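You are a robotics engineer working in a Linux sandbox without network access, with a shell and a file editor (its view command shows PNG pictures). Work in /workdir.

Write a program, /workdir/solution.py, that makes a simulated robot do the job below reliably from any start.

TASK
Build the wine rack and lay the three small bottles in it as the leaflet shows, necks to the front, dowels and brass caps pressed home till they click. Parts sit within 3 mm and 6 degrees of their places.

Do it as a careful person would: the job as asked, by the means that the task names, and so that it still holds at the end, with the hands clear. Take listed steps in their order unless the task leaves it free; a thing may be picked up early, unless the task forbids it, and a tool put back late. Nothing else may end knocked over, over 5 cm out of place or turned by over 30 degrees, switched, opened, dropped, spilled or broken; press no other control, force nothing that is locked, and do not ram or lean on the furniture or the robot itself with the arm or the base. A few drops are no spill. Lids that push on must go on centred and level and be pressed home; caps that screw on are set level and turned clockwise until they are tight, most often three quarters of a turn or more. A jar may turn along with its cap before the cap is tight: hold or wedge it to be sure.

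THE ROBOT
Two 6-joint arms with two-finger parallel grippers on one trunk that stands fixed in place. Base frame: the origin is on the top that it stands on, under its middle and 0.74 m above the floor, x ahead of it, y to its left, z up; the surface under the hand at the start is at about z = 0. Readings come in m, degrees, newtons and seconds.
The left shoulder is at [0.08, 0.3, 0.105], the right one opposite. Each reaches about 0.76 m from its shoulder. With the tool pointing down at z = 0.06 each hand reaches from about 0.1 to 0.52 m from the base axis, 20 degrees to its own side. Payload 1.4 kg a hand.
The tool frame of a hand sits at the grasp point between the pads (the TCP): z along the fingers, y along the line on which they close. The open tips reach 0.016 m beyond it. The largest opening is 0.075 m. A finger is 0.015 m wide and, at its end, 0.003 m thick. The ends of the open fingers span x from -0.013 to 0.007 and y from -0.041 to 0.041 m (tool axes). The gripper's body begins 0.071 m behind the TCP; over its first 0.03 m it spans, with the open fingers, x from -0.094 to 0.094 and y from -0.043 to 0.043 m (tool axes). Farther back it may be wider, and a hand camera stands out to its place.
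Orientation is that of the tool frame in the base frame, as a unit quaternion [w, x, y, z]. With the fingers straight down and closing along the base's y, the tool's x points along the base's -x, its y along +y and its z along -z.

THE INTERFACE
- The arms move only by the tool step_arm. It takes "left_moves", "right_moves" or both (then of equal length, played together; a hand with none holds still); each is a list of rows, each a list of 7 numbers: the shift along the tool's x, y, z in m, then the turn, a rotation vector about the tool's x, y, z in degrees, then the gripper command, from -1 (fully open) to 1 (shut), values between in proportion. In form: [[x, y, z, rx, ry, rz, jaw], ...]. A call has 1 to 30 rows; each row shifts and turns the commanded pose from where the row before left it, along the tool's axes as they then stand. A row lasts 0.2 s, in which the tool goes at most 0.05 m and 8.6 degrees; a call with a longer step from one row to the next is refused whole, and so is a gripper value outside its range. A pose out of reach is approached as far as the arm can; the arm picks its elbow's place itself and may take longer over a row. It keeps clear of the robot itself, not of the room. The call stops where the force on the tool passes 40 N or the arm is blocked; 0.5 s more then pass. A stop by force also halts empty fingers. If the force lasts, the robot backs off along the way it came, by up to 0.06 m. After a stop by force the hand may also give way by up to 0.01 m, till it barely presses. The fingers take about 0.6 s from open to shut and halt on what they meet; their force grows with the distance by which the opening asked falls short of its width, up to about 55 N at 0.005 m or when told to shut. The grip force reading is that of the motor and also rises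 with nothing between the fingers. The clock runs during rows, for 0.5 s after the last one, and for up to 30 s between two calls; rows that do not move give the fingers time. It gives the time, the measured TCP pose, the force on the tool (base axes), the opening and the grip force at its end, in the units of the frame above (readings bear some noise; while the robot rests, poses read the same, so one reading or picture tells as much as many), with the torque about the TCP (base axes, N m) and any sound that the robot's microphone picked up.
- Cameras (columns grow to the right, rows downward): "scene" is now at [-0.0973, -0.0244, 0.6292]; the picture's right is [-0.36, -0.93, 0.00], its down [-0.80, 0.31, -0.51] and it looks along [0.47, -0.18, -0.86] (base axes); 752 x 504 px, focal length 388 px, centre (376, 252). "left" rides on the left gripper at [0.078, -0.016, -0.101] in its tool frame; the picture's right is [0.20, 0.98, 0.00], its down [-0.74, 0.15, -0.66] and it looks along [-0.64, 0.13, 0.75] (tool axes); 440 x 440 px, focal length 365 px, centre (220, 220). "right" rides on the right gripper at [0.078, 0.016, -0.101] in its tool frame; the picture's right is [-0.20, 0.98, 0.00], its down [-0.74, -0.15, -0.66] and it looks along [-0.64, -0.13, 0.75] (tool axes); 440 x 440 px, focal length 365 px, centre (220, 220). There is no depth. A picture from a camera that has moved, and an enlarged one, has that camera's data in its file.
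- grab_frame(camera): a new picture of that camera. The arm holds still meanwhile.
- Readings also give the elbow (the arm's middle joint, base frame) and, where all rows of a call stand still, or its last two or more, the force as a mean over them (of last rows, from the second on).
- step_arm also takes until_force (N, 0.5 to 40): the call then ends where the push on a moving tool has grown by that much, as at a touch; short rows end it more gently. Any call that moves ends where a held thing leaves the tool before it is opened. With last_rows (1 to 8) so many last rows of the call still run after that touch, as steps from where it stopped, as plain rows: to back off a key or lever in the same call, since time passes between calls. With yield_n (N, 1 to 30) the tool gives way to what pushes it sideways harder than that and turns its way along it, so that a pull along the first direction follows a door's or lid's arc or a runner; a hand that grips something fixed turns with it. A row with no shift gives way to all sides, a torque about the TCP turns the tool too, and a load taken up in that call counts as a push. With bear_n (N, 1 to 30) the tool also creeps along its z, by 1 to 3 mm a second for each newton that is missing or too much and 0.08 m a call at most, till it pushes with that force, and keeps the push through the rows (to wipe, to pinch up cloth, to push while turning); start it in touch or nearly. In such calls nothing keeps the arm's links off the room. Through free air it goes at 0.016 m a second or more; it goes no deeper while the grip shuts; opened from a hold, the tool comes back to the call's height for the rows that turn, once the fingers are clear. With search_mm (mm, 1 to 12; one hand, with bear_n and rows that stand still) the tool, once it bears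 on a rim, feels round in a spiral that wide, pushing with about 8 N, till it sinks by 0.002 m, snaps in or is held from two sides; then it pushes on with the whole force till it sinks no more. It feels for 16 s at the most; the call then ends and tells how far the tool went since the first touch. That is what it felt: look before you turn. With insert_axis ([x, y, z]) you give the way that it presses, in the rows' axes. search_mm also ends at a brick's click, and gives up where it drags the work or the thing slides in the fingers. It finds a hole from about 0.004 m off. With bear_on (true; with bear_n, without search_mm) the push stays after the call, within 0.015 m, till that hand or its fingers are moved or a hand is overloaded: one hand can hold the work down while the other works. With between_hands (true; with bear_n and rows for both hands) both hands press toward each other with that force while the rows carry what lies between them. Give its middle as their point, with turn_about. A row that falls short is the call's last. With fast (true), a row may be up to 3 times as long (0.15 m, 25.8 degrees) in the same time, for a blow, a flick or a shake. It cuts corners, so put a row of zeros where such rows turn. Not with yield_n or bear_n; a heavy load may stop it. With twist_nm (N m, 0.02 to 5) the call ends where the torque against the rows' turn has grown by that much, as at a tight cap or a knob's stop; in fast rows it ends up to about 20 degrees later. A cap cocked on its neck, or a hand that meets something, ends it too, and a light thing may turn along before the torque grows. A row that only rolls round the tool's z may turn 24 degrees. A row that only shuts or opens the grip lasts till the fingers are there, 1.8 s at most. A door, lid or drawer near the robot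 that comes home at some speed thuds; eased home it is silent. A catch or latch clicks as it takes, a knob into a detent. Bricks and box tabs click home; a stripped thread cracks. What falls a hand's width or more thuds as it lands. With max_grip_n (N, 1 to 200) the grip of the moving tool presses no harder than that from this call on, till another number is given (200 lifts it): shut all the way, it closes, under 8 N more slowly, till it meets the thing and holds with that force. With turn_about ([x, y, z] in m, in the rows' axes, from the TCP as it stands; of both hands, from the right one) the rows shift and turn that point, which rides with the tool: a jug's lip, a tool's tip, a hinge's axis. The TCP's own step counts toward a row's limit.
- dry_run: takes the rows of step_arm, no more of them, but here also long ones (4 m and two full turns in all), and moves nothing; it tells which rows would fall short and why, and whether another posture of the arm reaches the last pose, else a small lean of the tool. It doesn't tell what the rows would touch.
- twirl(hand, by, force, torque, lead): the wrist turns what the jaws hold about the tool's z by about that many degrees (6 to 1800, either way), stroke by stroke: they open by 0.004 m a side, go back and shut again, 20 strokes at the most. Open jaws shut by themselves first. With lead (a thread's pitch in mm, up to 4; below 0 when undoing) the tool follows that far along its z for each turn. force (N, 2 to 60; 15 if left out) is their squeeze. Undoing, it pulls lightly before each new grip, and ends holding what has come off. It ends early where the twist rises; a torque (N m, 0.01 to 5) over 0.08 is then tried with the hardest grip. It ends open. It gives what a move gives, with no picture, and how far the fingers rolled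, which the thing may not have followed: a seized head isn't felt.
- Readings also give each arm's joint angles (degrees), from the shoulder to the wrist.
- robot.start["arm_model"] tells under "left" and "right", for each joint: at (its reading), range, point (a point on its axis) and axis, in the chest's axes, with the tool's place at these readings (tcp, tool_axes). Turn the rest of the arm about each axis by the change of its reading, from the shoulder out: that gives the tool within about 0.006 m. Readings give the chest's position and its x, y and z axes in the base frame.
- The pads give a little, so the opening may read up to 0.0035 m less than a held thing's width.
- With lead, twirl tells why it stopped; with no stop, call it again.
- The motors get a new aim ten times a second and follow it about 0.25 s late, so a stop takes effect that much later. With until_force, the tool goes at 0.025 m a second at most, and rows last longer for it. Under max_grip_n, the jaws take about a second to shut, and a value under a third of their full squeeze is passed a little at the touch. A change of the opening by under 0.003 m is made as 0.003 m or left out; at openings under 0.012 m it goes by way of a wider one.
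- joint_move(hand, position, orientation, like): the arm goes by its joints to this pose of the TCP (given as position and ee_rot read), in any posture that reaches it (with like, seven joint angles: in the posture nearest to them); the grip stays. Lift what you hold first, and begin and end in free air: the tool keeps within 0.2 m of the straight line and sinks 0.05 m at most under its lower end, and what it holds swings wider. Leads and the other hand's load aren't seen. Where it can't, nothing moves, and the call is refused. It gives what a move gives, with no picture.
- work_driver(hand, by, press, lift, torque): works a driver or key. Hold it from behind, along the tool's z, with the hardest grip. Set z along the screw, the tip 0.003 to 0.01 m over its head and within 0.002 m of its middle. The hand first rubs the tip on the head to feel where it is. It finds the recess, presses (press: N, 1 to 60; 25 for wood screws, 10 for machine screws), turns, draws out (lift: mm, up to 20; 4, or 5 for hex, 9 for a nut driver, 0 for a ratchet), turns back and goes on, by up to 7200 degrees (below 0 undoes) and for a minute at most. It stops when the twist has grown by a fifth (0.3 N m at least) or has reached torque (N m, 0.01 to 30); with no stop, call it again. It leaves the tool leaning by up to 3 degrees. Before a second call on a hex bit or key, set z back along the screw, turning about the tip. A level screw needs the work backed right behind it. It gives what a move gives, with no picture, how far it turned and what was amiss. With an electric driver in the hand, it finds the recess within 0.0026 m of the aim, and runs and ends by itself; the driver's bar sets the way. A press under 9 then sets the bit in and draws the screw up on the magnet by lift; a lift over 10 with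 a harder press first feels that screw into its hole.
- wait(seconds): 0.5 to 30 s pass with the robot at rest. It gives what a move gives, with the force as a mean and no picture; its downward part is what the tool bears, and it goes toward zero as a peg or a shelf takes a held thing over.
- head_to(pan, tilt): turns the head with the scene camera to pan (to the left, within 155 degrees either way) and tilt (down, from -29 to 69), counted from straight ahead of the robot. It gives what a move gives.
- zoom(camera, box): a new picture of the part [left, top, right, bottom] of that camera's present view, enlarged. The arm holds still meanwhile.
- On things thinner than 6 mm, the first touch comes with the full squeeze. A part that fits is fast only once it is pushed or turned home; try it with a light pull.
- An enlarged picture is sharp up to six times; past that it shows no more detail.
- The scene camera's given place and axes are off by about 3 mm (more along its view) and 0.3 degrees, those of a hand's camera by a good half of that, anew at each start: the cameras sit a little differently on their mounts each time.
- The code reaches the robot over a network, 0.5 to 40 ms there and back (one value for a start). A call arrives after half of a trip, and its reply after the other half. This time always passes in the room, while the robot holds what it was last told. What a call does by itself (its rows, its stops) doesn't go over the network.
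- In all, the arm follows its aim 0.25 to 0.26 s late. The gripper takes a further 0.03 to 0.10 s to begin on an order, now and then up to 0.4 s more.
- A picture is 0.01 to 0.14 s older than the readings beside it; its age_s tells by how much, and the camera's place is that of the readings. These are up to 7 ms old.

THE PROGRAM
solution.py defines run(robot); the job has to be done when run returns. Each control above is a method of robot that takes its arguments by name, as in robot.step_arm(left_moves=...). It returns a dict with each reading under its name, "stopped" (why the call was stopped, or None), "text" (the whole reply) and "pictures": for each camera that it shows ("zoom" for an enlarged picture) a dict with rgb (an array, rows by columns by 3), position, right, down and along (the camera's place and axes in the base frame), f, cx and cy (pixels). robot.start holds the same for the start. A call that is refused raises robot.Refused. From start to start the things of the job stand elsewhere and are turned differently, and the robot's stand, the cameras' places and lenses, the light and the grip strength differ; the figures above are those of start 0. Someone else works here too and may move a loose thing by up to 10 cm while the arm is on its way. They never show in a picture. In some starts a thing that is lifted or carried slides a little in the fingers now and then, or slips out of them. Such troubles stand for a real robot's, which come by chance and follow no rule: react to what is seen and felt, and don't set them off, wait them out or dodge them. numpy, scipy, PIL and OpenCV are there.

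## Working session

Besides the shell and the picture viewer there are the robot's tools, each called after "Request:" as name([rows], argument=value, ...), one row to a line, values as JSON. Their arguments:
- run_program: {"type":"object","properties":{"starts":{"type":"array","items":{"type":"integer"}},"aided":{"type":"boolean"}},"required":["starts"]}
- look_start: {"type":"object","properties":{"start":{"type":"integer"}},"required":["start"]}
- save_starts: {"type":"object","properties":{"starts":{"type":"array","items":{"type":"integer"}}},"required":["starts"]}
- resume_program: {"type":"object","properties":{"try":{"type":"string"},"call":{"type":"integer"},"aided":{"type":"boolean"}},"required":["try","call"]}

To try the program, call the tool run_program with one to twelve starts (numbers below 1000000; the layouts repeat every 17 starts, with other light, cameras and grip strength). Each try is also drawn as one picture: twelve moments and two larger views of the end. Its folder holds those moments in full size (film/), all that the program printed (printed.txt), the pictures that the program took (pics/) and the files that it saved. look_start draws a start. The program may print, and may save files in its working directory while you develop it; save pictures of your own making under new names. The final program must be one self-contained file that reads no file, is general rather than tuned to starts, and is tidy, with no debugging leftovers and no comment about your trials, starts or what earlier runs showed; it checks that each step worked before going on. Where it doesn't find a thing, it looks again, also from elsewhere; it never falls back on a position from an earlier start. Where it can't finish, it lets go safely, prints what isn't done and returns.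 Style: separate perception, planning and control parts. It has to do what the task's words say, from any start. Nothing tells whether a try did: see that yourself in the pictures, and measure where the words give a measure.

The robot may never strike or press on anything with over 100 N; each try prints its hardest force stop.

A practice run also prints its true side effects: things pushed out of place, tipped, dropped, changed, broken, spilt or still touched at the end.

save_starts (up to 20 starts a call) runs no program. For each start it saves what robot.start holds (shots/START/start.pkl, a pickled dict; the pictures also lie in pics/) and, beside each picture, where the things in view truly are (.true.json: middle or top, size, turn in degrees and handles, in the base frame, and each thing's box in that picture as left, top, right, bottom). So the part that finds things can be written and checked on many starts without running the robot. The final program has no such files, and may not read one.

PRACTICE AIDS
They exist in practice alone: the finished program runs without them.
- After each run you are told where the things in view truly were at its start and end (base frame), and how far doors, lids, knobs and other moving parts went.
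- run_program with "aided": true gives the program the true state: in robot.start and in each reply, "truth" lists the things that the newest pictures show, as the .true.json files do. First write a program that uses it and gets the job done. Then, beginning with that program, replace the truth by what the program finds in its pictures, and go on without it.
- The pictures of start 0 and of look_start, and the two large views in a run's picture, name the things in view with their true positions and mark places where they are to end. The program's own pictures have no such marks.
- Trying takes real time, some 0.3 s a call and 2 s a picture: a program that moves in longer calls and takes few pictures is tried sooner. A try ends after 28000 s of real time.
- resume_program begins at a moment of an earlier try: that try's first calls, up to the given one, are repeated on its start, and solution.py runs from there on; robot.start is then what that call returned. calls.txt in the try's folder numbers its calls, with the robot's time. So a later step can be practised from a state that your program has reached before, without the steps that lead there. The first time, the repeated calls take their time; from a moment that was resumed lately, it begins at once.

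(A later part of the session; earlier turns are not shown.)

```bash
cd /workdir; cat dev/mk.sh; cat dev/ev.sh; cat dev/calls.py; cat dev/g1.py; cat dev/st.py; ls tries 2>/dev/null | tail -20
```

```text
#!/bin/bash
# mk.sh 'dict(stop=4)' builds the dev solution; mk.sh final builds the clean one
cd /workdir
if [ "$1" = final ]; then cat src/[1-9]*.py > solution.py; else (cat src/[1-9]*.py dev/hooks.py; echo "CFG = ${1:-dict()}") > solution.py; fi
python -m py_compile solution.py && echo built
#!/bin/bash
# ev.sh RUN from [to] : main events
awk -v a=${2:-0} -v b=${3:-9999} '$1>=a && $1<=b' /workdir/runs/$1/dev.txt | grep -E "clear|grip|nudge|\*\*|haul|put_down|refute|!!|~~|fit |mend|drag|\?\?|close:|DROP|unload${4:+|$4}" | sed -E 's/ +/ /g; s/cpu[0-9.]+ //' | cut -c1-160
"""calls.py RUN [a b] : without a range, the calls with notable texts; with one, those calls in short"""
import sys, numpy as np
from replay import load_log
np.set_printoptions(precision=1, suppress=True, linewidth=200)
log = load_log('/workdir/runs/' + sys.argv[1])
for n, name, kw, r in log:
    notable = [l[:260] for l in r['text'].splitlines() if any(w in l for w in ('reach', 'short', 'left the', 'blocked', 'thud', 'slip', 'slid')) ]
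    if len(sys.argv) > 2:
        if int(sys.argv[2]) <= n <= int(sys.argv[3]):
            hand = kw.get('hand') or ('left' if 'left_moves' in kw else 'right')
            print(n, name, hand, 'rows', len(kw.get(hand + '_moves', [])), *([np.array(r[hand + '_position']) * 1e3, np.array(r[hand + '_joint angles']), np.array(r[hand + '_force']), r[hand + '_finger_gap']] if 't' in r else []), r.get('stopped') or '', *notable)
    elif notable or r.get('stopped'): print(n, name, r.get('stopped') or '', *notable)
"""g1.py RUNGLOB: the guard model's room at rows that the robot refused / accepted"""
from lib import *
import glob, re, sys
from replay import load_log
np.set_printoptions(precision=0, suppress=True, linewidth=200)
def detail(hand, angles, gap):
    T, (_, shoulder, elbow, *_), _ = forward(hand, angles)
    balls = np.r_[FINGER_BALLS + (0, gap / 2, 0, 0), PALM_BALLS]
    balls = np.r_[balls, balls * (1, -1, 1, 1), [(*LENS[hand], 25 * MM)]]
    X = apply(T, balls[:, :3])
    names = 'trunk foot plateL plateR osh oup ofore ohand up sh'.split()
    d = np.array([(rod_distance(X, *rod) - balls[:, 3]) for rod in [*fixed_rods(hand), (shoulder, elbow, 35 * MM), shoulder_rod(shoulder)]])*1e3
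    return d.min(), ' '.join('%s:%.0f(b%d)' % (names[i], d[i].min(), d[i].argmin()) for i in np.argsort(d.min(1))[:3])
def rows(run):
    cmd = {}; gap = {'left': .075, 'right': .075}
    for n, name, kw, r in load_log(run):
        if name == 'joint_move':
            w, *xyz = kw['orientation']; cmd[kw['hand']] = pose(Rotation.from_quat([*xyz, w]).as_matrix(), kw['position'])
        if name == 'step_arm':
            hand = 'left' if 'left_moves' in kw else 'right'
            m = re.search(r'out of reach, approached as far as the arm can: rows? ([^(]*)\((.*)\)', r['text'])
            bad = int(re.findall(r'\d+', m.group(1))[0]) if m else None
            if hand in cmd:
                for i, row in enumerate(kw[hand + '_moves']):
                    cmd[hand] = cmd[hand] @ twist(np.r_[row[:3], np.array(row[3:6]) * DEG])
                    if bad is None or i + 1 <= bad:
                        yield n, i + 1, hand, cmd[hand], gap[hand], r[hand + '_finger_gap'], (m.group(2) if bad == i + 1 else None), r
            if m or r.get('stopped'): cmd.pop(hand, None)
        if 't' in r: gap = {h: r[h + '_finger_gap'] for h in gap}
if __name__ == '__main__':
  for run in sorted(glob.glob('/workdir/runs/' + sys.argv[1])):
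    print(run); low = []
    for n, i, hand, T, g0, g1, bad, r in rows(run):
        a = inverse(hand, T)
        if a is None: continue
        if bad: print('  BAD', n, i, hand, T[:3, 3] * 1e3, a / DEG, 'gap %.0f %.0f' % (g0 * 1e3, g1 * 1e3), detail(hand, a, g0)[1], '|', detail(hand, a, g1)[1], bad[-35:], (np.array(r[hand+'_position'])-T[:3,3])*1e3)
        elif T[0, 3] < .25: low.append((detail(hand, a, g0), n, i, a / DEG))
    for l in sorted(low, key=lambda l: l[0][0])[:1]: print('  ok ', l[0][1], *l[1:])
"""st.load('019_start112', 135) -> module, job"""
import glob, numpy as np
from replay import module
def load(run, n=None, m=None):
    m = m or module()
    f = run if run.endswith('.pkl') else f'/workdir/runs/{run}/state{n:03d}.pkl' if n else sorted(glob.glob(f'/workdir/runs/{run}/state*.pkl'))[-1]
    job = m.Unp(open(f, 'rb')).load()['job']; m.Dev.job = job
    job.tried = {p: [] for p in job.bench.parts}
    job.troubles = getattr(job, 'troubles', 0); job.pushed = np.zeros(3); job.misses = m.Counter()
    for p in job.bench.parts: p.shape = m.SHAPES[p.kind]
    for l in job.bench.linkages.values(): l.barred = getattr(l, 'barred', [])
    return m, job
```

```bash
cd /workdir; cat src/60_plan.py
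```

```text
# ======================================================================================
# Planning: free room, grasps, routes by way of resting places, and ways through the air
# ======================================================================================

def sheet(low, high, step=12):
    """Points all over the faces of a box given in mm."""
    X = np.array(list(product(*(np.linspace(a, b, int((b - a) / step) + 2) for a, b in zip(low, high)))))
    return X[((X == low) | (X == high)).any(1)] * MM


HOVER = 45 * MM
FINGER_SKIN = np.concatenate([FINGERS[1].skin, FINGERS[-1].skin])
FINGER_SIDES = np.repeat([EY, -EY], len(FINGER_SKIN) // 2, 0)
FINGER_TIPS = FINGER_SKIN[:, 2] > -30 * MM
PALM_SKIN = np.concatenate([sheet((-97, -42, -85), (7, 42, -54)), sheet((-72, -28, -150), (-16, 28, -85), 20)])
BALL = unit(sheet((-1, -1, -1), (1, 1, 1), 0.9))
LENS = {hand: np.array([83, -16 * s, -108]) * MM for hand, s in SIDE.items()}
HAND_SKIN = {hand: np.concatenate([PALM_SKIN, lens + 23 * MM * BALL, line_samples(lens * (0, 1, 1), lens, 10 * MM)[0],
                                   np.array([-44, 0, -166]) * MM + 42 * MM * BALL]) for hand, lens in LENS.items()}


# The robot keeps these balls on a hand (x, y, z, radius) off these rods (two ends, radius)
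FINGER_BALLS = np.array([(-5, -2, 3, 21), (-2, 7, -30, 20), (-79, 11, -53, 21), (-41, 11, -53, 21), (-3, 11, -53, 21)]) * MM
PALM_BALLS = np.array([(-104, 43, -113, 20), (-58, 43, -113, 20), (-12, 43, -113, 20), (-44, 0, -120, 31), (-44, 0, -166, 31)]) * MM


def shoulder_rod(shoulder):
    return np.array([0.06, 0.3 * np.sign(shoulder[1]), 0.05]), shoulder, 41 * MM


@cache
def fixed_rods(hand):
    """The trunk, the arms' feet and the other arm as it is parked."""
    other = next(side for side in SIDE if side != hand)
    T, joints, _ = forward(other, PARKED[other])
    rods = [((-10, 0, 0), (-10, 0, 900), 25), ((-4, 0, 0), (-4, 0, 55), 42), *(((60, y - 67, 38), (60, y + 67, 38), 41) for y in (300, -300))]
    return [*([np.multiply(v, MM) for v in rod] for rod in rods), shoulder_rod(joints[1]), (*joints[1:3], 45 * MM),
            (*joints[2:4], 50 * MM), (joints[3], T[:3, 3], 0.11)]


def rod_distance(X, a, b, radius):
    share = np.clip((X - a) @ (b - a) / norm(b - a) ** 2, 0, 1)
    return norm(X - a - share[:, None] * (b - a)) - radius


def finger_skin(gap):
    return FINGER_SKIN + FINGER_SIDES * gap / 2


def hand_skin(hand, angles):
    """Points round the gripper's body, its camera and the wrist's motors, in the tool's frame."""
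    T, joints, axes = forward(hand, angles)
    motors = apply(inv(T), [joints[3], joints[4], joints[4] + 50 * MM * SIDE[hand] * axes[4]])
    return np.concatenate([HAND_SKIN[hand], *(motors[:, None] + 46 * MM * BALL)])


class Relief:
    """The heights of all things over a millimetre grid, widened by several margins."""
    CORNER, SIZE, MARGINS = np.array([-0.35, -0.95]), (1200, 1600), (1, 3, 6, 12)

    def __init__(self, bench, without=()):
        pieces = []
        for part in bench.known():
            if part not in without and part.state != "held":
                pieces += self.pieces(part.shape, part.pose)
        for s in SIDE.values():
            pieces += self.pieces(Shape(cylinders=[(0.04, 0, 0.14)]), shift(0.06, 0.3 * s))
        pieces += chain(self.pieces(Shape(cylinders=[(0.05, 0, 0.9)]), np.eye(4)), self.pieces(ARM_PLATES, np.eye(4)))
        heights = np.pad(np.zeros(np.array(self.SIZE) - 200, np.int16), 100, constant_values=900)
        for X in sorted(pieces, key=lambda X: X[:, 2].max()):
            outline = cv2.convexHull(self.cells(X)[:, ::-1].astype(np.int32))
            cv2.fillConvexPoly(heights, outline, int(round(X[:, 2].max() / MM)))
        self.maps = [cv2.dilate(heights, cv2.getStructuringElement(cv2.MORPH_ELLIPSE, (2 * r + 1,) * 2)) for r in self.MARGINS]
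        self.lowest = cv2.erode(heights, np.ones((13, 13), np.uint8))

    @staticmethod
    def pieces(shape, T):
        for low, high in shape.boxes:
            axis = np.argmax((high - low) * np.abs(T[2, :3]) * np.sqrt(1 - T[2, :3] ** 2 + 1e-9))
            cuts = np.linspace(low[axis], high[axis], int((high - low)[axis] * abs(T[2, axis]) / (4 * MM) * (abs(T[2, axis]) < 0.99)) + 2)
            for span in zip(cuts, cuts[1:]):
                yield apply(T, list(product(*(span if k == axis else (low[k], high[k]) for k in range(3)))))
        for radius, *ends in shape.cylinders:
            yield apply(T, np.concatenate([circle_samples((0, 0, z), radius, 4 * MM)[0] for z in ends]))

    def cells(self, X):
        return np.clip((X[..., :2] - self.CORNER) / MM + 0.5, 0, np.array(self.SIZE) - 1).astype(int)

    def over(self, X, margin):
        """How far the lowest of these points is above things that are widened by the margin (mm)."""
        return (X[:, 2] - self.maps[self.MARGINS.index(margin)][tuple(self.cells(X).T)] * MM).min()

    def flat(self, X):
        """The height of the level top that carries all these points with room to spare, or None."""
        cells = tuple(self.cells(X).T)
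        return self.lowest[cells].min() * MM if self.maps[-1][cells].max() <= self.lowest[cells].min() + 1 else None


class Grasp:
    """A tool pose in a part's frame, the width it holds, and how poor it is for carrying and for fitting."""

    def __init__(self, tool, width, cost, risk=0.0):
        self.tool, self.width, self.cost, self.risk = tool, width * MM, cost, risk
        self.hover = HOVER if width else 0.4 * HOVER


def finger_reach(lean, way):
    """How far the fingers' ends reach from the TCP in a direction of the frame that they lean in."""
    return (apply(tool_turn(0, lean * DEG), FINGER_SKIN[FINGER_TIPS]) @ way).max()


def side_grasp(height, radius, lean, cost, risk):
    """Takes a round part from its side, with the fingers ending short of what it lies on."""
    way = np.sign(lean) * EX
    depth = min(radius - 0.8, 9) * MM - finger_reach(lean, way)
    return Grasp(shift(*(depth * way + height * MM * EZ)) @ tool_turn(0, lean * DEG), 2 * radius, cost, risk)


def rail_grasps(kind):
    """Takes a rail across its width from its top, or by the middle of its section from the other three sides."""
    boxes, found = SHAPES[kind].boxes / MM, []
    middle, far = {"top back rail": (34, 74), "top neck rail": (24, 61), "low neck rail": (0, 61), "low back rail": (0, 74)}[kind]
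    for x, cost in dict([(-101, 3), (101, 3), (-far, 1.5), (far, 2), (-middle, 0), (middle, 0)]).items():
        height = boxes[(boxes[:, 0, 0] < x + 6) & (boxes[:, 1, 0] > x - 6), 1, 2].max()
        for roll, lean in product((0, 90, 180, -90), (-15, 0, 10, 20, 30, 40)):
            depth = (1 if roll else height / 2 - 2.5) * MM - finger_reach(lean, -EZ)
            tool = shift(x * MM, 0, height / 2 * MM) @ turn(EX, -roll * DEG) @ shift(z=-depth) @ tool_turn(0, lean * DEG)
            found.append(Grasp(tool, height if roll % 180 else 24, cost + ((lean - 15) / 25) ** 2, np.inf if cost == 3 else 0))
    return found


@cache
def grasps(kind):
    if kind in RAILS:
        return rail_grasps(kind)
    if kind in BOTTLES:
        return [side_grasp(72, 26, side * 90 + lean, ((lean - 12) / 25) ** 2, 0) for side in (1, -1) for lean in (-15, 0, 12, 24, 36, 48)]
    radius, holds = {"dowel": (5.9, [(38, 5.9), (24, 5.9), (10, 5.9)]), "post": (12, [(40, 12), (68, 6), (25, 12)]), "cap": (10.3, [(8, 10.3)])}[kind]
    found = []
    for lean in (-30, -15, 0, 15, 25, 35, 45):
        height = {"dowel": 37 * MM, "post": 45 * MM, "cap": 2.5 * MM + finger_reach(lean, -EZ)}[kind]
        found.append(Grasp(shift(z=height) @ tool_turn(0, lean * DEG), 2 * radius, 0.3 * (lean / 30) ** 2, ((lean - 15) / 20) ** 2))
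    for rank, (height, radius) in enumerate(holds):
        found += [side_grasp(height, radius, lean, 0.5 + 0.3 * rank, 12) for lean in (-105, -90, -70, -52, -46, -40, 58, 64, 75, 90, 110)]
    if kind == "dowel":
        for side, (lean, aside) in product((1, -1), ((0, 0), (0, 3.5), (0, -7), (-15, -3), (25, 0))):
            across = turn(EY, np.pi / 2) @ shift(-24 * MM, side * aside * MM) @ tool_turn(side * np.pi / 2, lean * DEG)
            back = (finger_reach(lean, -EZ) - 5.1 * MM) / np.cos(lean * DEG)
            found.append(Grasp(across @ shift(z=-back), 48, 0.8 + abs(aside) / 6 + abs(lean) / 40, np.inf))
    return found


def variants(kind, T):
    """The poses that look the same as T."""
    if not isinstance(SHAPES[kind], Turned):
        return [T, T @ turn(EZ, np.pi)]
    poses = []
    for S in [T] + [T @ shift(z=SHAPES[kind].length) @ turn(EX, np.pi)] * (kind == "dowel"):
        if abs(S[2, 2]) < 0.85:
            poses += [S @ turn(EZ, bearing(S[2]) + a + b) for a in (0, np.pi) for b in np.array([0, -12, 12]) * DEG]
        elif S[2, 2] > 0:
            poses += [S @ turn(EZ, a - bearing(S[:, 0])) for a in np.arange(0, 360, 15) * DEG]
    return poses


def cramped_spot(point):
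    """Whether a point is too near the robot for fine work."""
    return point[0] < 0.14 or np.hypot(point[0] - 0.06, abs(point[1]) - 0.3) < 0.16


def drag_course(start, target):
    """The plinth's poses on its way to a target: it is shifted first and then turned."""
    moved = shift(*target[:3, 3] - start[:3, 3]) @ start
    return [blend(start, moved, k) for k in (0, 0.5)] + [blend(moved, target, k) for k in np.linspace(0, 1, 9)]


class Hold:
    """One way to have a part at a pose in a hand: the tool's pose there, and the room left beside each finger."""

    def __init__(self, hand, grasp, pose, slack, cost):
        self.hand, self.grasp, self.pose, self.slack, self.cost = hand, grasp, pose, slack, cost
        self.tool, self.opening = pose @ grasp.tool, min(grasp.width + 2 * slack, FULL_GAP)


class Planner:
    """Plans for one part on the bench as it is known now."""
    TIP = 58 * DEG

    def __init__(self, bench, part=None, without=()):
        self.bench, self.part, self.without = bench, part, [part, *without]
        self.kind = part.kind if part else None

    @cached_property
    def relief(self):
        return Relief(self.bench, self.without)

    def angles(self, hand, T, room=3 * DEG):
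        angles = self.bench.linkages[hand].solve(T, 0)
        return angles if joint_room(angles) > room else None

    def own_room(self, hand, angles, gap):
        """How far the hand keeps from where the robot would stop it, or has stopped it, for coming too near to itself."""
        T, (_, shoulder, elbow, *_), _ = forward(hand, angles)
        balls = np.r_[FINGER_BALLS + (0, gap / 2, 0, 0), PALM_BALLS]
        balls = np.r_[balls, balls * (1, -1, 1, 1), [(*LENS[hand], 28 * MM)]]
        X = apply(T, balls[:, :3])
        rooms = [(rod_distance(X, *rod) - balls[:, 3]).min() for rod in [*fixed_rods(hand), (shoulder, elbow, 35 * MM), shoulder_rod(shoulder)]]
        rooms += [max(norm(X - apply(S, balls[:, :3])).max() - 25 * MM, 0) for S in self.bench.linkages[hand].barred]
        return min(*rooms, (155 * DEG - angles[2]) * 0.25)

    def postures(self, hand, grasp, poses):
        """The poses at which the arm can hold the part so, each with its cost and the angles there and over it; the best first."""
        found, most_roll = [], 0.87 if self.kind in RAILS or not grasp.width else 0.42
        for P in poses:
            T = P @ grasp.tool
            low = self.angles(hand, T) if T[2, 2] < -0.35 and abs(T[2, 1]) < most_roll else None
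            high = None if low is None else self.angles(hand, above(T, grasp.hover), 1.5 * DEG)
            if high is not None and high[2] > 24 * DEG:
                cramp = max(14 * DEG - min(joint_room(low), joint_room(high) + 3 * DEG), 0) / (9 * DEG)
                stretch = max(50 * DEG - high[2], 0) / (20 * DEG)
                span = (norm(T[:2, 3] - (0.06, 0.3 * SIDE[hand])) - 0.29) / 0.22
                wrist = 0.2 * low[5] ** 2 + 0.6 * (low[4] - np.pi / 2) ** 2 + min(20 * T[2, 1] ** 2, 2)
                found.append((cramp ** 2 + stretch ** 2 + span ** 2 + wrist + 0.3 * (hand == "left"), P, low, high))
        return sorted(found, key=lambda entry: entry[0])

    def slacks(self, T, width):
        """The rooms that can be left beside each finger at T, the widest first, each with the cost of its tightness."""
        for slack, margin, cost in ((9, 6, 0), (7, 3, 0.4), (4.5, 3, 1), (4, 1, 2.5), (2.5, 1, 5)) if width else ((0, 3, 0), (0, 1, 0.5)):
            fingers = apply(T, finger_skin(width + 2 * slack * MM))
            dip = 4 * MM if slack < 3 and self.part.state == "held" else 1.5 * MM
            if self.relief.over(fingers[FINGER_TIPS], margin) > -dip and self.relief.over(fingers[~FINGER_TIPS], 3) > 2 * MM:
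                yield slack * MM, cost

    def hold(self, hand, grasp, poses):
        """The best hold with this grasp among the poses, or None."""
        best, least = None, np.inf
        for cost, P, low, high in self.postures(hand, grasp, poses):
            if cost >= least:
                break
            body = apply(P @ grasp.tool, hand_skin(hand, low))
            if self.relief.over(body, 6) < 3 * MM:
                continue
            cost += float(self.relief.over(body, 12) < 8 * MM)
            for slack, tightness in takewhile(lambda entry: cost + entry[1] < least, self.slacks(P @ grasp.tool, grasp.width)):
                room = min(self.own_room(hand, low + k * (high - low), grasp.width + 2 * slack) for k in (-9 * MM / grasp.hover, 0.4, 1))
                total = cost + tightness + (max(16 * MM - room, 0) / (7 * MM if grasp.width else 3.5 * MM)) ** 2
                if room > 2 * MM and total < least:
                    best, least = Hold(hand, grasp, P, slack, total), total
                if room > 16 * MM:
                    break
        return best

    def holds(self, T):
        """The best hold of the part at T for each hand and grasp that has one."""
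        poses = variants(self.kind, T)
        found = {key: self.hold(*key, poses) for key in product(SIDE, grasps(self.kind))}
        return {key: hold for key, hold in found.items() if hold}

    def stances(self):
        """The turns in which the part can be set down, the handiest first."""
        if self.kind in RAILS:
            return [turn(EX, np.pi / 2 * round(roll_of(self.part.pose) / (np.pi / 2)))]
        return [np.eye(4)] * (self.kind not in BOTTLES) + [turn(EY, np.pi / 2)]

    def resting_places(self, near, stance, count, keep_out=()):
        """Poses in which the part can be set down so turned on a free level top, spread out round a point."""
        shape, found, upright = self.part.shape, [], stance[2, 2] > 0.99
        if not isinstance(shape, Turned):
            yaws = np.arange(0, 180 if upright else 360, 30)
        else:
            yaws = np.arange(0, 1 if upright else 180 if self.kind == "dowel" else 360, 45)
        turns = [turn(EZ, yaw * DEG) @ grounded(shape, stance) for yaw in yaws]
        spots = np.array(list(filterfalse(cramped_spot, product(np.arange(0.15, 0.47, 0.015), np.arange(-0.52, 0.42, 0.015)))))
        spots = spots[np.argsort(norm(spots - near[:2]))]
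        for centre, radius in keep_out:
            spots = spots[norm(spots - centre[:2]) > radius + shape.reach * (len(turns) > 1)]
        while len(spots) and count:
            heights = [self.relief.flat(apply(shift(*spots[0]) @ S, shape.skin[::3])) for S in turns]
            poses = [shift(*spots[0], z) @ S for S, z in zip(turns, heights) if z is not None and z < 17 * MM]
            spots = spots[norm(spots - spots[0]) > (0.055 if poses else 0)]
            found, count = found + poses, count - bool(poses)
        return found

    def tipping_places(self):
        """Poses on an edge from which an overturned rail falls a quarter turn toward its foot."""
        stance = self.stances()[0]
        tipped = stance @ turn(EX, -np.sign(roll_of(stance) + 1e-6) * self.TIP)
        return self.resting_places(self.part.middle, tipped, 14, [(self.bench.plinth.middle, 0.05)])

    def route(self, goals, fitting, avoid=()):
        """The first move of the best way to one of the goal poses: the holds at its start and end, and whether it is the last."""
        def moves(starts, ends, risky):
            return [(starts[key].cost + hold.cost + key[1].cost + (key[1].risk if risky else 0), starts[key], hold)
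                    for key, hold in ends.items() if key in starts]

        def least(entries):
            return min(entries, key=lambda entry: entry[0], default=(np.inf, None, None, False))

        first = self.holds(self.part.pose)
        if not first or not goals:
            return least([])
        for key, hold in first.items():
            hold.cost += sum(2 * (tried == key) + 0.8 * (tried[0] == key[0]) for tried in avoid)
        lasts = [self.holds(T) for T in goals]
        best = least([(*move, True) for ends in lasts for move in moves(first, ends, fitting)])
        between, step = (self.part.middle + goals[0][:3, 3]) / 2, 4.5
        stages = []
        for rank, stance in enumerate(self.stances()):
            if best[0] < (step + 1.5) * (1 + rank * bool(stages)):
                continue
            stands = stance[2, 2] > 0.99 and self.kind not in RAILS
            for holds in map(self.holds, self.resting_places(between, stance, 12 if stands else 6)):
                rest = least([move for ends in lasts for move in moves(holds, ends, fitting)])[0]
                rest = min([rest] + [least(moves(holds, onward, False))[0] + step + left for onward, left in stages])
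                best = least([best] + [(cost + step + rest, start, end, False) for cost, start, end in moves(first, holds, False)])
                if stands:
                    stages.append((holds, rest))
        return best

    def pokes(self, ahead):
        """Holds with the shut fingertips just behind the lying part, from which they can push it that way."""
        skin, aside = apply(self.part.pose, self.part.shape.skin), np.cross(EZ, ahead)
        tilts = [np.eye(4)] + [turn(rot(EZ, swing * DEG) @ EX, tilt * DEG) for swing in range(0, 360, 15) for tilt in (18, 27, 36, 45)]
        for tilt, heading, offset in product(tilts, range(0, 360, 15), (0, 2 * MM, -2 * MM)):
            T = tilt @ tool_turn(heading * DEG, 0)
            tips = apply(T, FINGER_SKIN)
            heights = tips[:, 2] - tips[:, 2].min()
            front, ends = (tips[heights < np.ptp(skin[:, 2])] @ ahead).max(), tips[heights < 5 * MM]
            spot = ((skin @ ahead).min() - 3 * MM - front) * ahead + ((self.part.middle - ends.mean(0)) @ aside + offset) * aside
            cost = 1 + T[2, 2] + (front - (ends @ ahead).max()) / (2 * MM) + bool(offset)
            grasp = Grasp(inv(self.part.pose) @ shift(*spot[:2], skin[:, 2].min() + 4 * MM - tips[:, 2].min()) @ T, 0, cost)
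            yield from filter(None, (self.hold(hand, grasp, [self.part.pose]) for hand in SIDE))

    def nudge(self, last_way):
        """A hold and a shift that push the lying part over level ground toward where it can be taken, or None."""
        def open_way(way):
            return self.relief.over(core + way, 1) > MM and np.abs(self.bench.ground(core + way, self.part) - floor).max() < 3 * MM

        core, found = apply(self.part.pose, self.part.shape.core), []
        floor = apply(self.part.pose, self.part.shape.skin)[:, 2].min()
        for quarter in range(4):
            ahead = rot(EZ, bearing(self.part.pose[:, 0 if self.kind in RAILS else 2]) + quarter * np.pi / 2) @ EX
            ways = list(takewhile(open_way, np.outer(np.arange(20, 150, 15) * MM, ahead)))
            goals = [(way, hold.cost + hold.grasp.cost + 15 * norm(way))
                     for way in ways for hold in self.holds(shift(*way) @ self.part.pose).values()]
            for start in sorted(self.pokes(ahead), key=lambda hold: hold.cost + hold.grasp.cost)[:60] if goals else ():
                worst, ends = start.cost, (self.hold(start.hand, start.grasp, [shift(*way) @ start.pose]) for way in ways)
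                for end, way in zip(takewhile(bool, ends), ways):
                    worst, rest = max(worst, end.cost), min(cost + 10 * np.sqrt(norm(goal - way)) for goal, cost in goals)
                    found.append((start.grasp.cost + worst + rest + 10 * (unit(last_way) @ ahead < -0.5), start, way))
        return min(found, key=lambda entry: entry[0])[1:] if found else None

    def outlook(self, hand, point):
        """The angles at which a hand's camera looks at a point from close by, or None."""
        azimuth = bearing(point[:2] - (0.06, 0.3 * SIDE[hand]))
        for swing, lean in product((0, 40, -40), (15, 35, -15)):
            angles = self.angles(hand, self.clear_of_all(hand, shift(*point) @ tool_turn(azimuth + swing * DEG, lean * DEG)), 8 * DEG)
            if angles is not None and angles[2] > 24 * DEG and self.own_room(hand, angles, FULL_GAP) > 25 * MM:
                return angles
        return None

    def handle(self, course):
        """The hold on a fitted part by which the plinth can be dragged farthest along a course."""
        def cost(hold):
            reached = [self.angles(hold.hand, T @ inv(course[0]) @ hold.tool, 8 * DEG) is not None for T in course]
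            return hold.cost + 8 * abs(hold.tool[2, 0]) + 30 * abs(hold.grasp.tool[0, 3]) + 3 * np.sum(~np.cumprod(reached, dtype=bool))

        choices = product(SIDE, grasps(self.kind), variants(self.kind, self.part.pose))
        holds = [self.hold(hand, grasp, [T]) for hand, grasp, T in choices if grasp.risk < 2]
        return min(filter(None, holds), key=cost, default=None)

    def purchase(self):
        """The best hold for pressing on the part where it is."""
        return min(self.holds(self.part.pose).values(), key=lambda hold: hold.cost + hold.grasp.cost + hold.grasp.risk, default=None)

    def free(self, hand, path, gap, load, margin, height, room):
        """Whether the hand and its load keep that high above all things, and that much room from the robot, along a path of angles."""
        skin = np.concatenate([finger_skin(gap)[::2], load if len(load) else FINGER_SKIN[FINGER_TIPS][::4]])
        for a, b in zip(path, path[1:]):
            for angles in np.linspace(a, b, int(np.abs(b - a).max() / (2.5 * DEG)) + 2)[1:]:
                T = self.bench.linkages[hand].at(angles)
                if self.relief.over(apply(T, np.r_[skin, hand_skin(hand, angles)]), margin) < height or self.own_room(hand, angles, gap) < room:
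                    return False
        return True

    def clear_of_all(self, hand, T):
        """T, raised as far as the empty hand needs."""
        skin = np.concatenate([finger_skin(FULL_GAP), HAND_SKIN[hand]])
        return above(T, max(30 * MM - self.relief.over(apply(T, skin), 12), 0))

    def climb(self, hand, angles, gap, load):
        """Angles of poses ever higher above this one; the tool leans outward where it has to."""
        T, steps, lean = self.bench.linkages[hand].at(angles), [angles], 0
        across, room = np.cross(T[:3, 3] - (0.06, 0.3 * SIDE[hand], T[2, 3]), EZ), min(self.own_room(hand, angles, gap), 0)
        while len(steps) < 9 and lean < 50 * DEG:
            higher = self.angles(hand, pose(rot(unit(across), lean) @ T[:3, :3], T[:3, 3] + 0.025 * len(steps) * EZ))
            if higher is None or higher[2] < 25 * DEG or self.own_room(hand, higher, gap) < room:
                lean += 6 * DEG
            elif lean and not self.free(hand, [steps[-1], higher], gap, load, 3, 2 * MM, room - 5 * MM):
                break
            else:
                steps.append(higher)
        return steps

    def detour(self, start, goal, free):
        """A free path of angles from start to goal, found by growing a tree of random steps from each; or None."""
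        def nearest(tree, angles):
            return min(tree, key=lambda path: norm(path[-1] - angles))

        trees, chance = ([[start]], [[goal]]), np.random.default_rng(0)
        for side in [0, 1] * 250:
            target = start + chance.random() * (goal - start) + chance.normal(0, 30 * DEG, 6)
            path = nearest(trees[side], target)
            step = path[-1] + unit(target - path[-1]) * 18 * DEG
            if joint_room(step) > 3 * DEG and step[2] > 24 * DEG and free([path[-1], step]):
                trees[side].append([*path, step])
                rest = nearest(trees[1 - side], step)
                if free([step, rest[-1]]):
                    return [*path, step, *rest[::-1]][::-1 if side else 1]
        return None

    def way(self, hand, start, goal, gap, last_gap, load):
        """Legs of angles from start to goal: up, across with the narrower gap, and down with the last; None if there is no free way."""
        ups, downs, gap = self.climb(hand, start, gap, load), self.climb(hand, goal, last_gap, load), min(gap, last_gap)
        for limits in ((12, 14 * MM, 14 * MM), (6, 6 * MM, 8 * MM), (3, 1 * MM, 0)):
            for i, j in sorted(product(range(len(ups)), range(len(downs))), key=lambda pair: sum(pair) + 0.1 * np.ptp(pair)):
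                for via in ([], [0.5 * (ups[i] + downs[j]) + np.array([0, -10, -8, 8, 0, 0]) * DEG]):
                    across = [ups[i], *via, downs[j]]
                    if min(map(joint_room, across[1:-1]), default=1) > 0 and self.free(hand, [ups[i], *across], gap, load, *limits):
                        return ups[1:i + 1], across[1:], downs[:j][::-1]
        ups, downs = ups[:3], downs[:3]
        room = min(5 * MM, *(self.own_room(hand, end[-1], gap) for end in (ups, downs)))
        across = self.detour(ups[-1], downs[-1], lambda path: self.free(hand, path, gap, load, 3, 3 * MM, room))
        return across and (ups[1:], across[1:], downs[-2::-1])
```

```bash
cd /workdir; cat src/70_arm.py src/75_eyes.py
```

```text
# ======================================================================================
# Control: one arm, with its joints' friction and play made up for
# ======================================================================================

class Missed(Exception):
    """A step did not go as it should have."""


def eased(count):
    """Shares of a way for count rows, gentle at both ends."""
    speed = np.minimum(np.minimum(np.arange(count) + 0.6, np.arange(count)[::-1] + 0.4), 2.6)
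    return np.cumsum(speed) / speed.sum()


def jaw_for(gap):
    return float(np.clip(1 - 2 * gap / FULL_GAP, -1, 1))


class Arm:
    """Moves one arm through link angles; the command leads each joint by what its friction and play take."""
    STIFFNESS = np.array([80, 80, 80, 10, 10, 10])
    PLAY = np.array([0.2, 0.04, 0.04, 0.06, 0.1, 0.1]) * DEG
    STRAIN = np.array([1, 1, 1, 1.5, 1.5, 1.5]) * DEG
    SLACK = np.array([0.08, 0.08, 0.08, 0.12, 0.12, 0.15]) * DEG

    def __init__(self, robot, hand, linkage):
        self.robot, self.hand, self.linkage = robot, hand, linkage
        self.jaw, self.squeeze, self.clicked = -1.0, 200, False
        self.load, self.width, self.weight = None, 0.0, 0.0
        self.bias, self.way, self.stiction = np.zeros(6), np.zeros(6), np.array([0.47, 0.55, 0.55, 0.5, 0.62, 0.7]) * DEG
        self.read(robot.start)
        self.command, self.anchored = self.motors.copy(), False

    @property
    def angles(self):
        return self.linkage.angles

    @property
    def tool(self):
        return self.linkage.pose

    def read(self, reply, before=None):
        w, *xyz = reply[self.hand + "_ee_rot"]
        self.gap, self.motors = reply[self.hand + "_finger_gap"], np.delete(reply[self.hand + "_joint angles"], 2) * DEG
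        self.clicked |= any(line.startswith("heard") and ("snap" in line or "click" in line) for line in reply["text"].splitlines())
        self.sense(pose(Rotation.from_quat([*xyz, w]).as_matrix(), reply[self.hand + "_position"]), before)

    def sense(self, reading, before=None):
        """Takes the joints from a reading of the tool's pose; within their play the links stay where they were before."""
        angles = inverse(self.hand, reading)
        self.reading, self.motors = reading, self.motors if angles is None else angles
        before = next(a for a in (before, self.angles, self.motors) if a is not None)
        self.linkage.update(np.clip(before, self.motors - self.PLAY, self.motors + self.PLAY), self.gap)

    def effects(self, points, angles):
        """How points that ride with the tool (three rows each) and then its turn follow the joints."""
        T, joints, axes = forward(self.hand, angles)
        return np.concatenate([np.cross(axes, p - joints).T for p in apply(T, points)] + [axes.T])

    def give(self, point, wrench, angles):
        """By how much the commands must lead the joints for a force through a point of the tool and a torque (room axes)."""
        return self.effects([point], angles).T @ wrench / self.STIFFNESS

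    def lags(self, angles):
        """How far the commands lead the motors to carry the load, and how much farther to move them."""
        droop = self.give(np.zeros(3), self.weight * np.eye(6)[2], angles)
        return self.bias + droop, self.stiction + 0.12 * np.abs(weight_torques(self.hand, angles) / self.STIFFNESS - droop)

    def anchor(self):
        """Sets the robot's own commanded pose, which the rows build on, to the one kept here."""
        T = forward(self.hand, self.command)[0]
        *xyz, w = Rotation.from_matrix(T[:3, :3]).as_quat()
        try:
            self.read(self.robot.joint_move(hand=self.hand, position=T[:3, 3].tolist(), orientation=[w, *xyz],
                                            like=np.insert(self.command / DEG, 2, 0).tolist()))
            self.anchored = True
        except self.robot.Refused:
            self.anchored = False

    def send(self, commands, jaws=None, before=None):
        """Plays joint commands as rows."""
        if not self.anchored:
            self.anchor()
        rows, last = [], self.command
        for command, jaw in zip(commands, np.broadcast_to(self.jaw if jaws is None else jaws, len(commands))):
            command = np.clip(command, JOINT_LOW - DEG, JOINT_HIGH + DEG)
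            for count in range(1, 200):
                poses = [forward(self.hand, last + (command - last) * k / count)[0] for k in range(count + 1)]
                steps = np.array([untwist(inv(A) @ B) for A, B in zip(poses, poses[1:])])
                if norm(steps[:, :3]).max() < 0.049 and norm(steps[:, 3:]).max() < 8.5 * DEG:
                    break
            rows += [([*step[:3], *step[3:] / DEG, float(jaw)], last + (command - last) * (k + 1) / count)
                     for k, step in enumerate(steps)]
            last = command
        for first in range(0, len(rows), 30):
            batch = rows[first:first + 30]
            reply = self.robot.step_arm(**{self.hand + "_moves": [row for row, _ in batch]}, max_grip_n=self.squeeze)
            self.command, self.jaw = batch[-1][1], batch[-1][0][6]
            self.read(reply, before)
            if reply["stopped"] or "out of reach" in reply["text"]:
                self.command, self.anchored = self.motors + self.lags(self.angles)[0], False
                self.way = np.zeros(6)
                self.linkage.barred += [self.reading] * ("would meet" in reply["text"])
                raise Missed(reply["stopped"] or "the arm fell short")

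    def lead(self, path):
        """The commands that take the links along a path of angles; a joint that goes a little farther keeps its lead."""
        commands, command, links = [], self.command.copy(), self.angles.copy()
        span, (droop, friction) = np.abs(np.array(path) - links).max(0), self.lags(links)
        taut = (span < 4 * DEG) & (self.way * (command - self.motors - droop) > friction - 0.5 * DEG)
        for target in path:
            error, (droop, friction) = target - links, self.lags(target)
            onward = error * self.way > 0
            moving = (np.abs(error) > self.SLACK) | onward
            self.way = np.where(moving, np.sign(error), self.way)
            fresh = target + droop + self.way * (friction + self.PLAY - 0.08 * DEG * (span < 0.8 * DEG))
            command = np.where(onward & taut, command + error, np.where(moving, fresh, command))
            links = np.where(moving, target, links)
            commands.append(command)
        return commands

    def follow(self, path, free=True):
        """Follows a path of link angles; in free air the joints that moved show their lag."""
        start, motors, commands = self.angles, self.motors, self.lead(path)
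        self.send(commands + commands[-1:], before=path[-5] if len(path) > 5 else start)
        if free:
            droop, friction = self.lags(self.angles)
            if np.abs(self.command - self.motors - droop - self.way * friction).max() > 1.2 * DEG:
                self.send(commands[-1:], before=self.angles)
            surplus = self.command - self.motors - droop - self.way * friction
            moved = (np.abs(self.motors - motors) > 0.5 * DEG) & (np.abs(path[-1] - path[len(path) // 2 - 1]) > 0.3 * DEG)
            self.bias += 0.2 * moved * np.clip(surplus, -0.6 * DEG, 0.6 * DEG)
            self.stiction += 0.08 * moved * self.way * np.clip(surplus, -0.4 * DEG, 0.4 * DEG)

    def sweep(self, legs):
        """Goes along legs, each a list of link angles, straight in the joints and slowing between the legs."""
        path = [self.angles]
        for leg in filter(None, legs):
            corners = np.array([path[-1], *leg])
            fine = np.concatenate([np.linspace(a, b, 4, endpoint=False) for a, b in zip(corners, corners[1:])] + [corners[-1:]])
            way = [forward(self.hand, angles)[0] for angles in fine]
            steps = np.array([untwist(inv(A) @ B) for A, B in zip(way, way[1:])])
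            rows = np.r_[0, np.cumsum(np.maximum(norm(steps[:, :3]) / 0.04, norm(steps[:, 3:]) / (7 * DEG)) + 1e-6)]
            shares = eased(int(rows[-1] + min(rows[-1] + 1, 3)))
            path += list(np.transpose([np.interp(shares * rows[-1], rows, joint) for joint in fine.T]))
        if path[1:]:
            self.follow(path[1:])

    def reach(self, T):
        angles = self.linkage.solve(T)
        if joint_room(angles) < -1.5 * DEG:
            raise Missed("a pose is out of reach")
        return angles

    def straight(self, T, speed):
        """The link angles, row by row, of a straight way to the tool pose T."""
        start = self.tool
        step = untwist(inv(start) @ T)
        rows = max(norm(step[:3]), 0.15 * norm(step[3:]), 0.35 * np.abs(self.reach(T) - self.angles)[:3].max()) / (0.2 * speed)
        return [self.reach(blend(start, T, k)) for k in eased(int(rows + min(rows + 1, 2)))]

    def glide(self, T, speed=0.06, free=True):
        self.follow(self.straight(T, speed), free)

    def arrive(self, T, within, free=True):
        """Glides to T, and makes up for what is then missing, with less and less claim, unless something holds it back."""
        for attempt in range(6):
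            error = untwist(inv(self.tool) @ T)
            if max(norm(error[:3]), 0.05 * norm(error[3:])) < within + 0.3 * MM * attempt:
                break
            droop, friction = self.lags(self.angles)
            if attempt and (np.abs(self.command - self.motors - droop) > friction + self.STRAIN).any():
                break
            self.glide(T, free=free and not attempt)

    def aim(self, T, points, within, landing=True, tries=5):
        """Trims the joints, the wrist's above all, till the points are right above their places at T.

        For a landing they are to be where the shoulder alone would lower them to these; gives its turn for that.
        """
        for attempt in range(tries + 1):
            error, G = self.reach(T) - self.angles, self.effects(points, self.angles)
            heights = np.zeros(len(G), bool)
            heights[2:-3:3] = True
            down = G[:, 1] / G[heights, 1].mean() if landing else heights
            across = G - np.outer(down, G[heights].mean(0))
            across *= np.r_[np.tile([1, 1, 0.5], len(points)), [0.02] * 3][:, None]
            left = (across @ error).reshape(-1, 3)
            off = norm(left[:-1]).max()
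            if off < within and norm(left[-1]) < 0.02 * 2 * DEG or attempt == tries:
                return (G[heights] @ error).mean() / G[heights, 1].mean(), off
            effort = np.array([0.2, 10, 0.35, 0.02, 0.02, 0.005]) * np.where(error * self.way < 0, 1.5, 1)
            change = np.linalg.lstsq(np.r_[across, np.diag(effort)], np.r_[left.ravel(), np.zeros(6)], rcond=None)[0]
            change[np.abs(change) < self.SLACK] = 0
            if change.any():
                self.follow([self.angles + change])

    def land(self, drop, depth):
        """Lowers the tool by this turn of the shoulder, then goes straight on by that depth."""
        touch = self.angles + drop * np.eye(6)[1]
        deep = self.reach(shift(z=-depth) @ self.linkage.at(touch))
        extra = np.eye(6)[1] * 0.3 * DEG
        self.follow([*np.linspace(self.angles, touch + extra, 4)[1:], *np.linspace(touch + extra, deep + extra, 4)], free=False)

    def push(self, T, point, force, rows=4):
        """Heads for T and presses down through a point of the tool, as the joints' springs need it."""
        give, (droop, friction) = self.give(point, -force * np.eye(6)[2], self.angles), self.lags(self.angles)
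        goal = self.reach(T) + droop + give + friction * np.eye(6)[1]
        self.way = np.zeros(6)
        self.send([*np.linspace(self.command, goal, rows + 1)[1:], goal])

    def haul(self, T, point, wrench, speed):
        """Goes straight to T against a drag that takes this force through a point of the tool and this torque."""
        path = self.straight(T, speed)
        commands = [command + self.give(point, wrench, angles) for command, angles in zip(self.lead(path), path)]
        self.way = np.zeros(6)
        self.send([*np.linspace(self.command, commands[0], 4)[1:], *commands[1:], commands[-1]])

    def relax(self):
        """Stops pushing on anything."""
        still, self.way = self.motors + self.lags(self.angles)[0], np.zeros(6)
        self.send([(self.command + still) / 2, still])

    def open(self, gap):
        self.send([self.command] * 3, jaw_for(gap))

    def close(self, force):
        self.squeeze = force
        self.send([self.command] * 3, 1.0)


# ======================================================================================
# Perception: taking the pictures
# ======================================================================================

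class Eyes:
    """Takes pictures with the three cameras and feeds them to the bench."""
    HEAD = {"pan": -12, "tilt": 55}

    def __init__(self, robot, bench, arms):
        self.robot, self.bench, self.arms, self.lenses = robot, bench, arms, {}
        for hand, arm in arms.items():
            view = View.of(robot.start["pictures"][hand])
            bench.cameras[hand].local, self.lenses[hand] = inv(arm.reading) @ view.T, view
            bench.accept(bench.match(view, hand, arm.linkage.fingers, arm.linkage.fingers))
        robot.head_to(**self.HEAD)

    def picture(self, camera, box=None):
        if box is None:
            view = self.lenses[camera] = View.of(self.robot.grab_frame(camera=camera)["pictures"][camera])
        else:
            view = View.of(self.robot.zoom(camera=camera, box=[int(edge) for edge in box])["pictures"]["zoom"])
        if camera in self.arms:
            self.arms[camera].sense(view.T @ inv(self.bench.cameras[camera].local))
        else:
            self.bench.cameras[camera].local = view.T
        return view

    def box(self, camera, points, margin):
        """The part of a camera's view that takes in these points with a margin round them, or None for all of it."""
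        lens, P = self.lenses[camera], apply(inv(self.bench.cameras[camera].pose), points)
        uv = lens.pixels(P)
        share = max(((np.ptp(uv, axis=0) + 2 * margin * lens.f / P[:, 2].mean()) / lens.size).max(), 1 / 6)
        size = np.round(lens.size * share)
        low = np.clip(np.round((uv.min(0) + uv.max(0) - size) / 2), 0, lens.size - size)
        return (*low, *(low + size)) if share < 0.8 else None

    def shot(self, camera, points=None):
        """A picture, a close one if points are given."""
        return self.picture(camera, None if points is None else self.box(camera, np.reshape(points, (-1, 3)), 25 * MM))

    def mosaic(self):
        """One sharp picture of the whole work area from the scene camera."""
        view = self.picture("scene")
        uv = view.pixels(apply(inv(view.T), list(product(*WORK_AREA.T, (0, 0.09)))))
        whole, size = view.crop(uv, 4).scaled(1000), np.array([94, 63]) * min(round(view.f / 131), 8)
        low, high = np.clip([uv.min(0) + 8, uv.max(0) - 8], 0, view.size).astype(int)
        starts = [np.linspace(a, max(b - step, a), -((a - b) // step)).astype(int) for a, b, step in zip(low, high, size)]
        for corner in product(*starts):
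            whole.paste(self.picture("scene", (*corner, *(corner + size))))
        return whole
```

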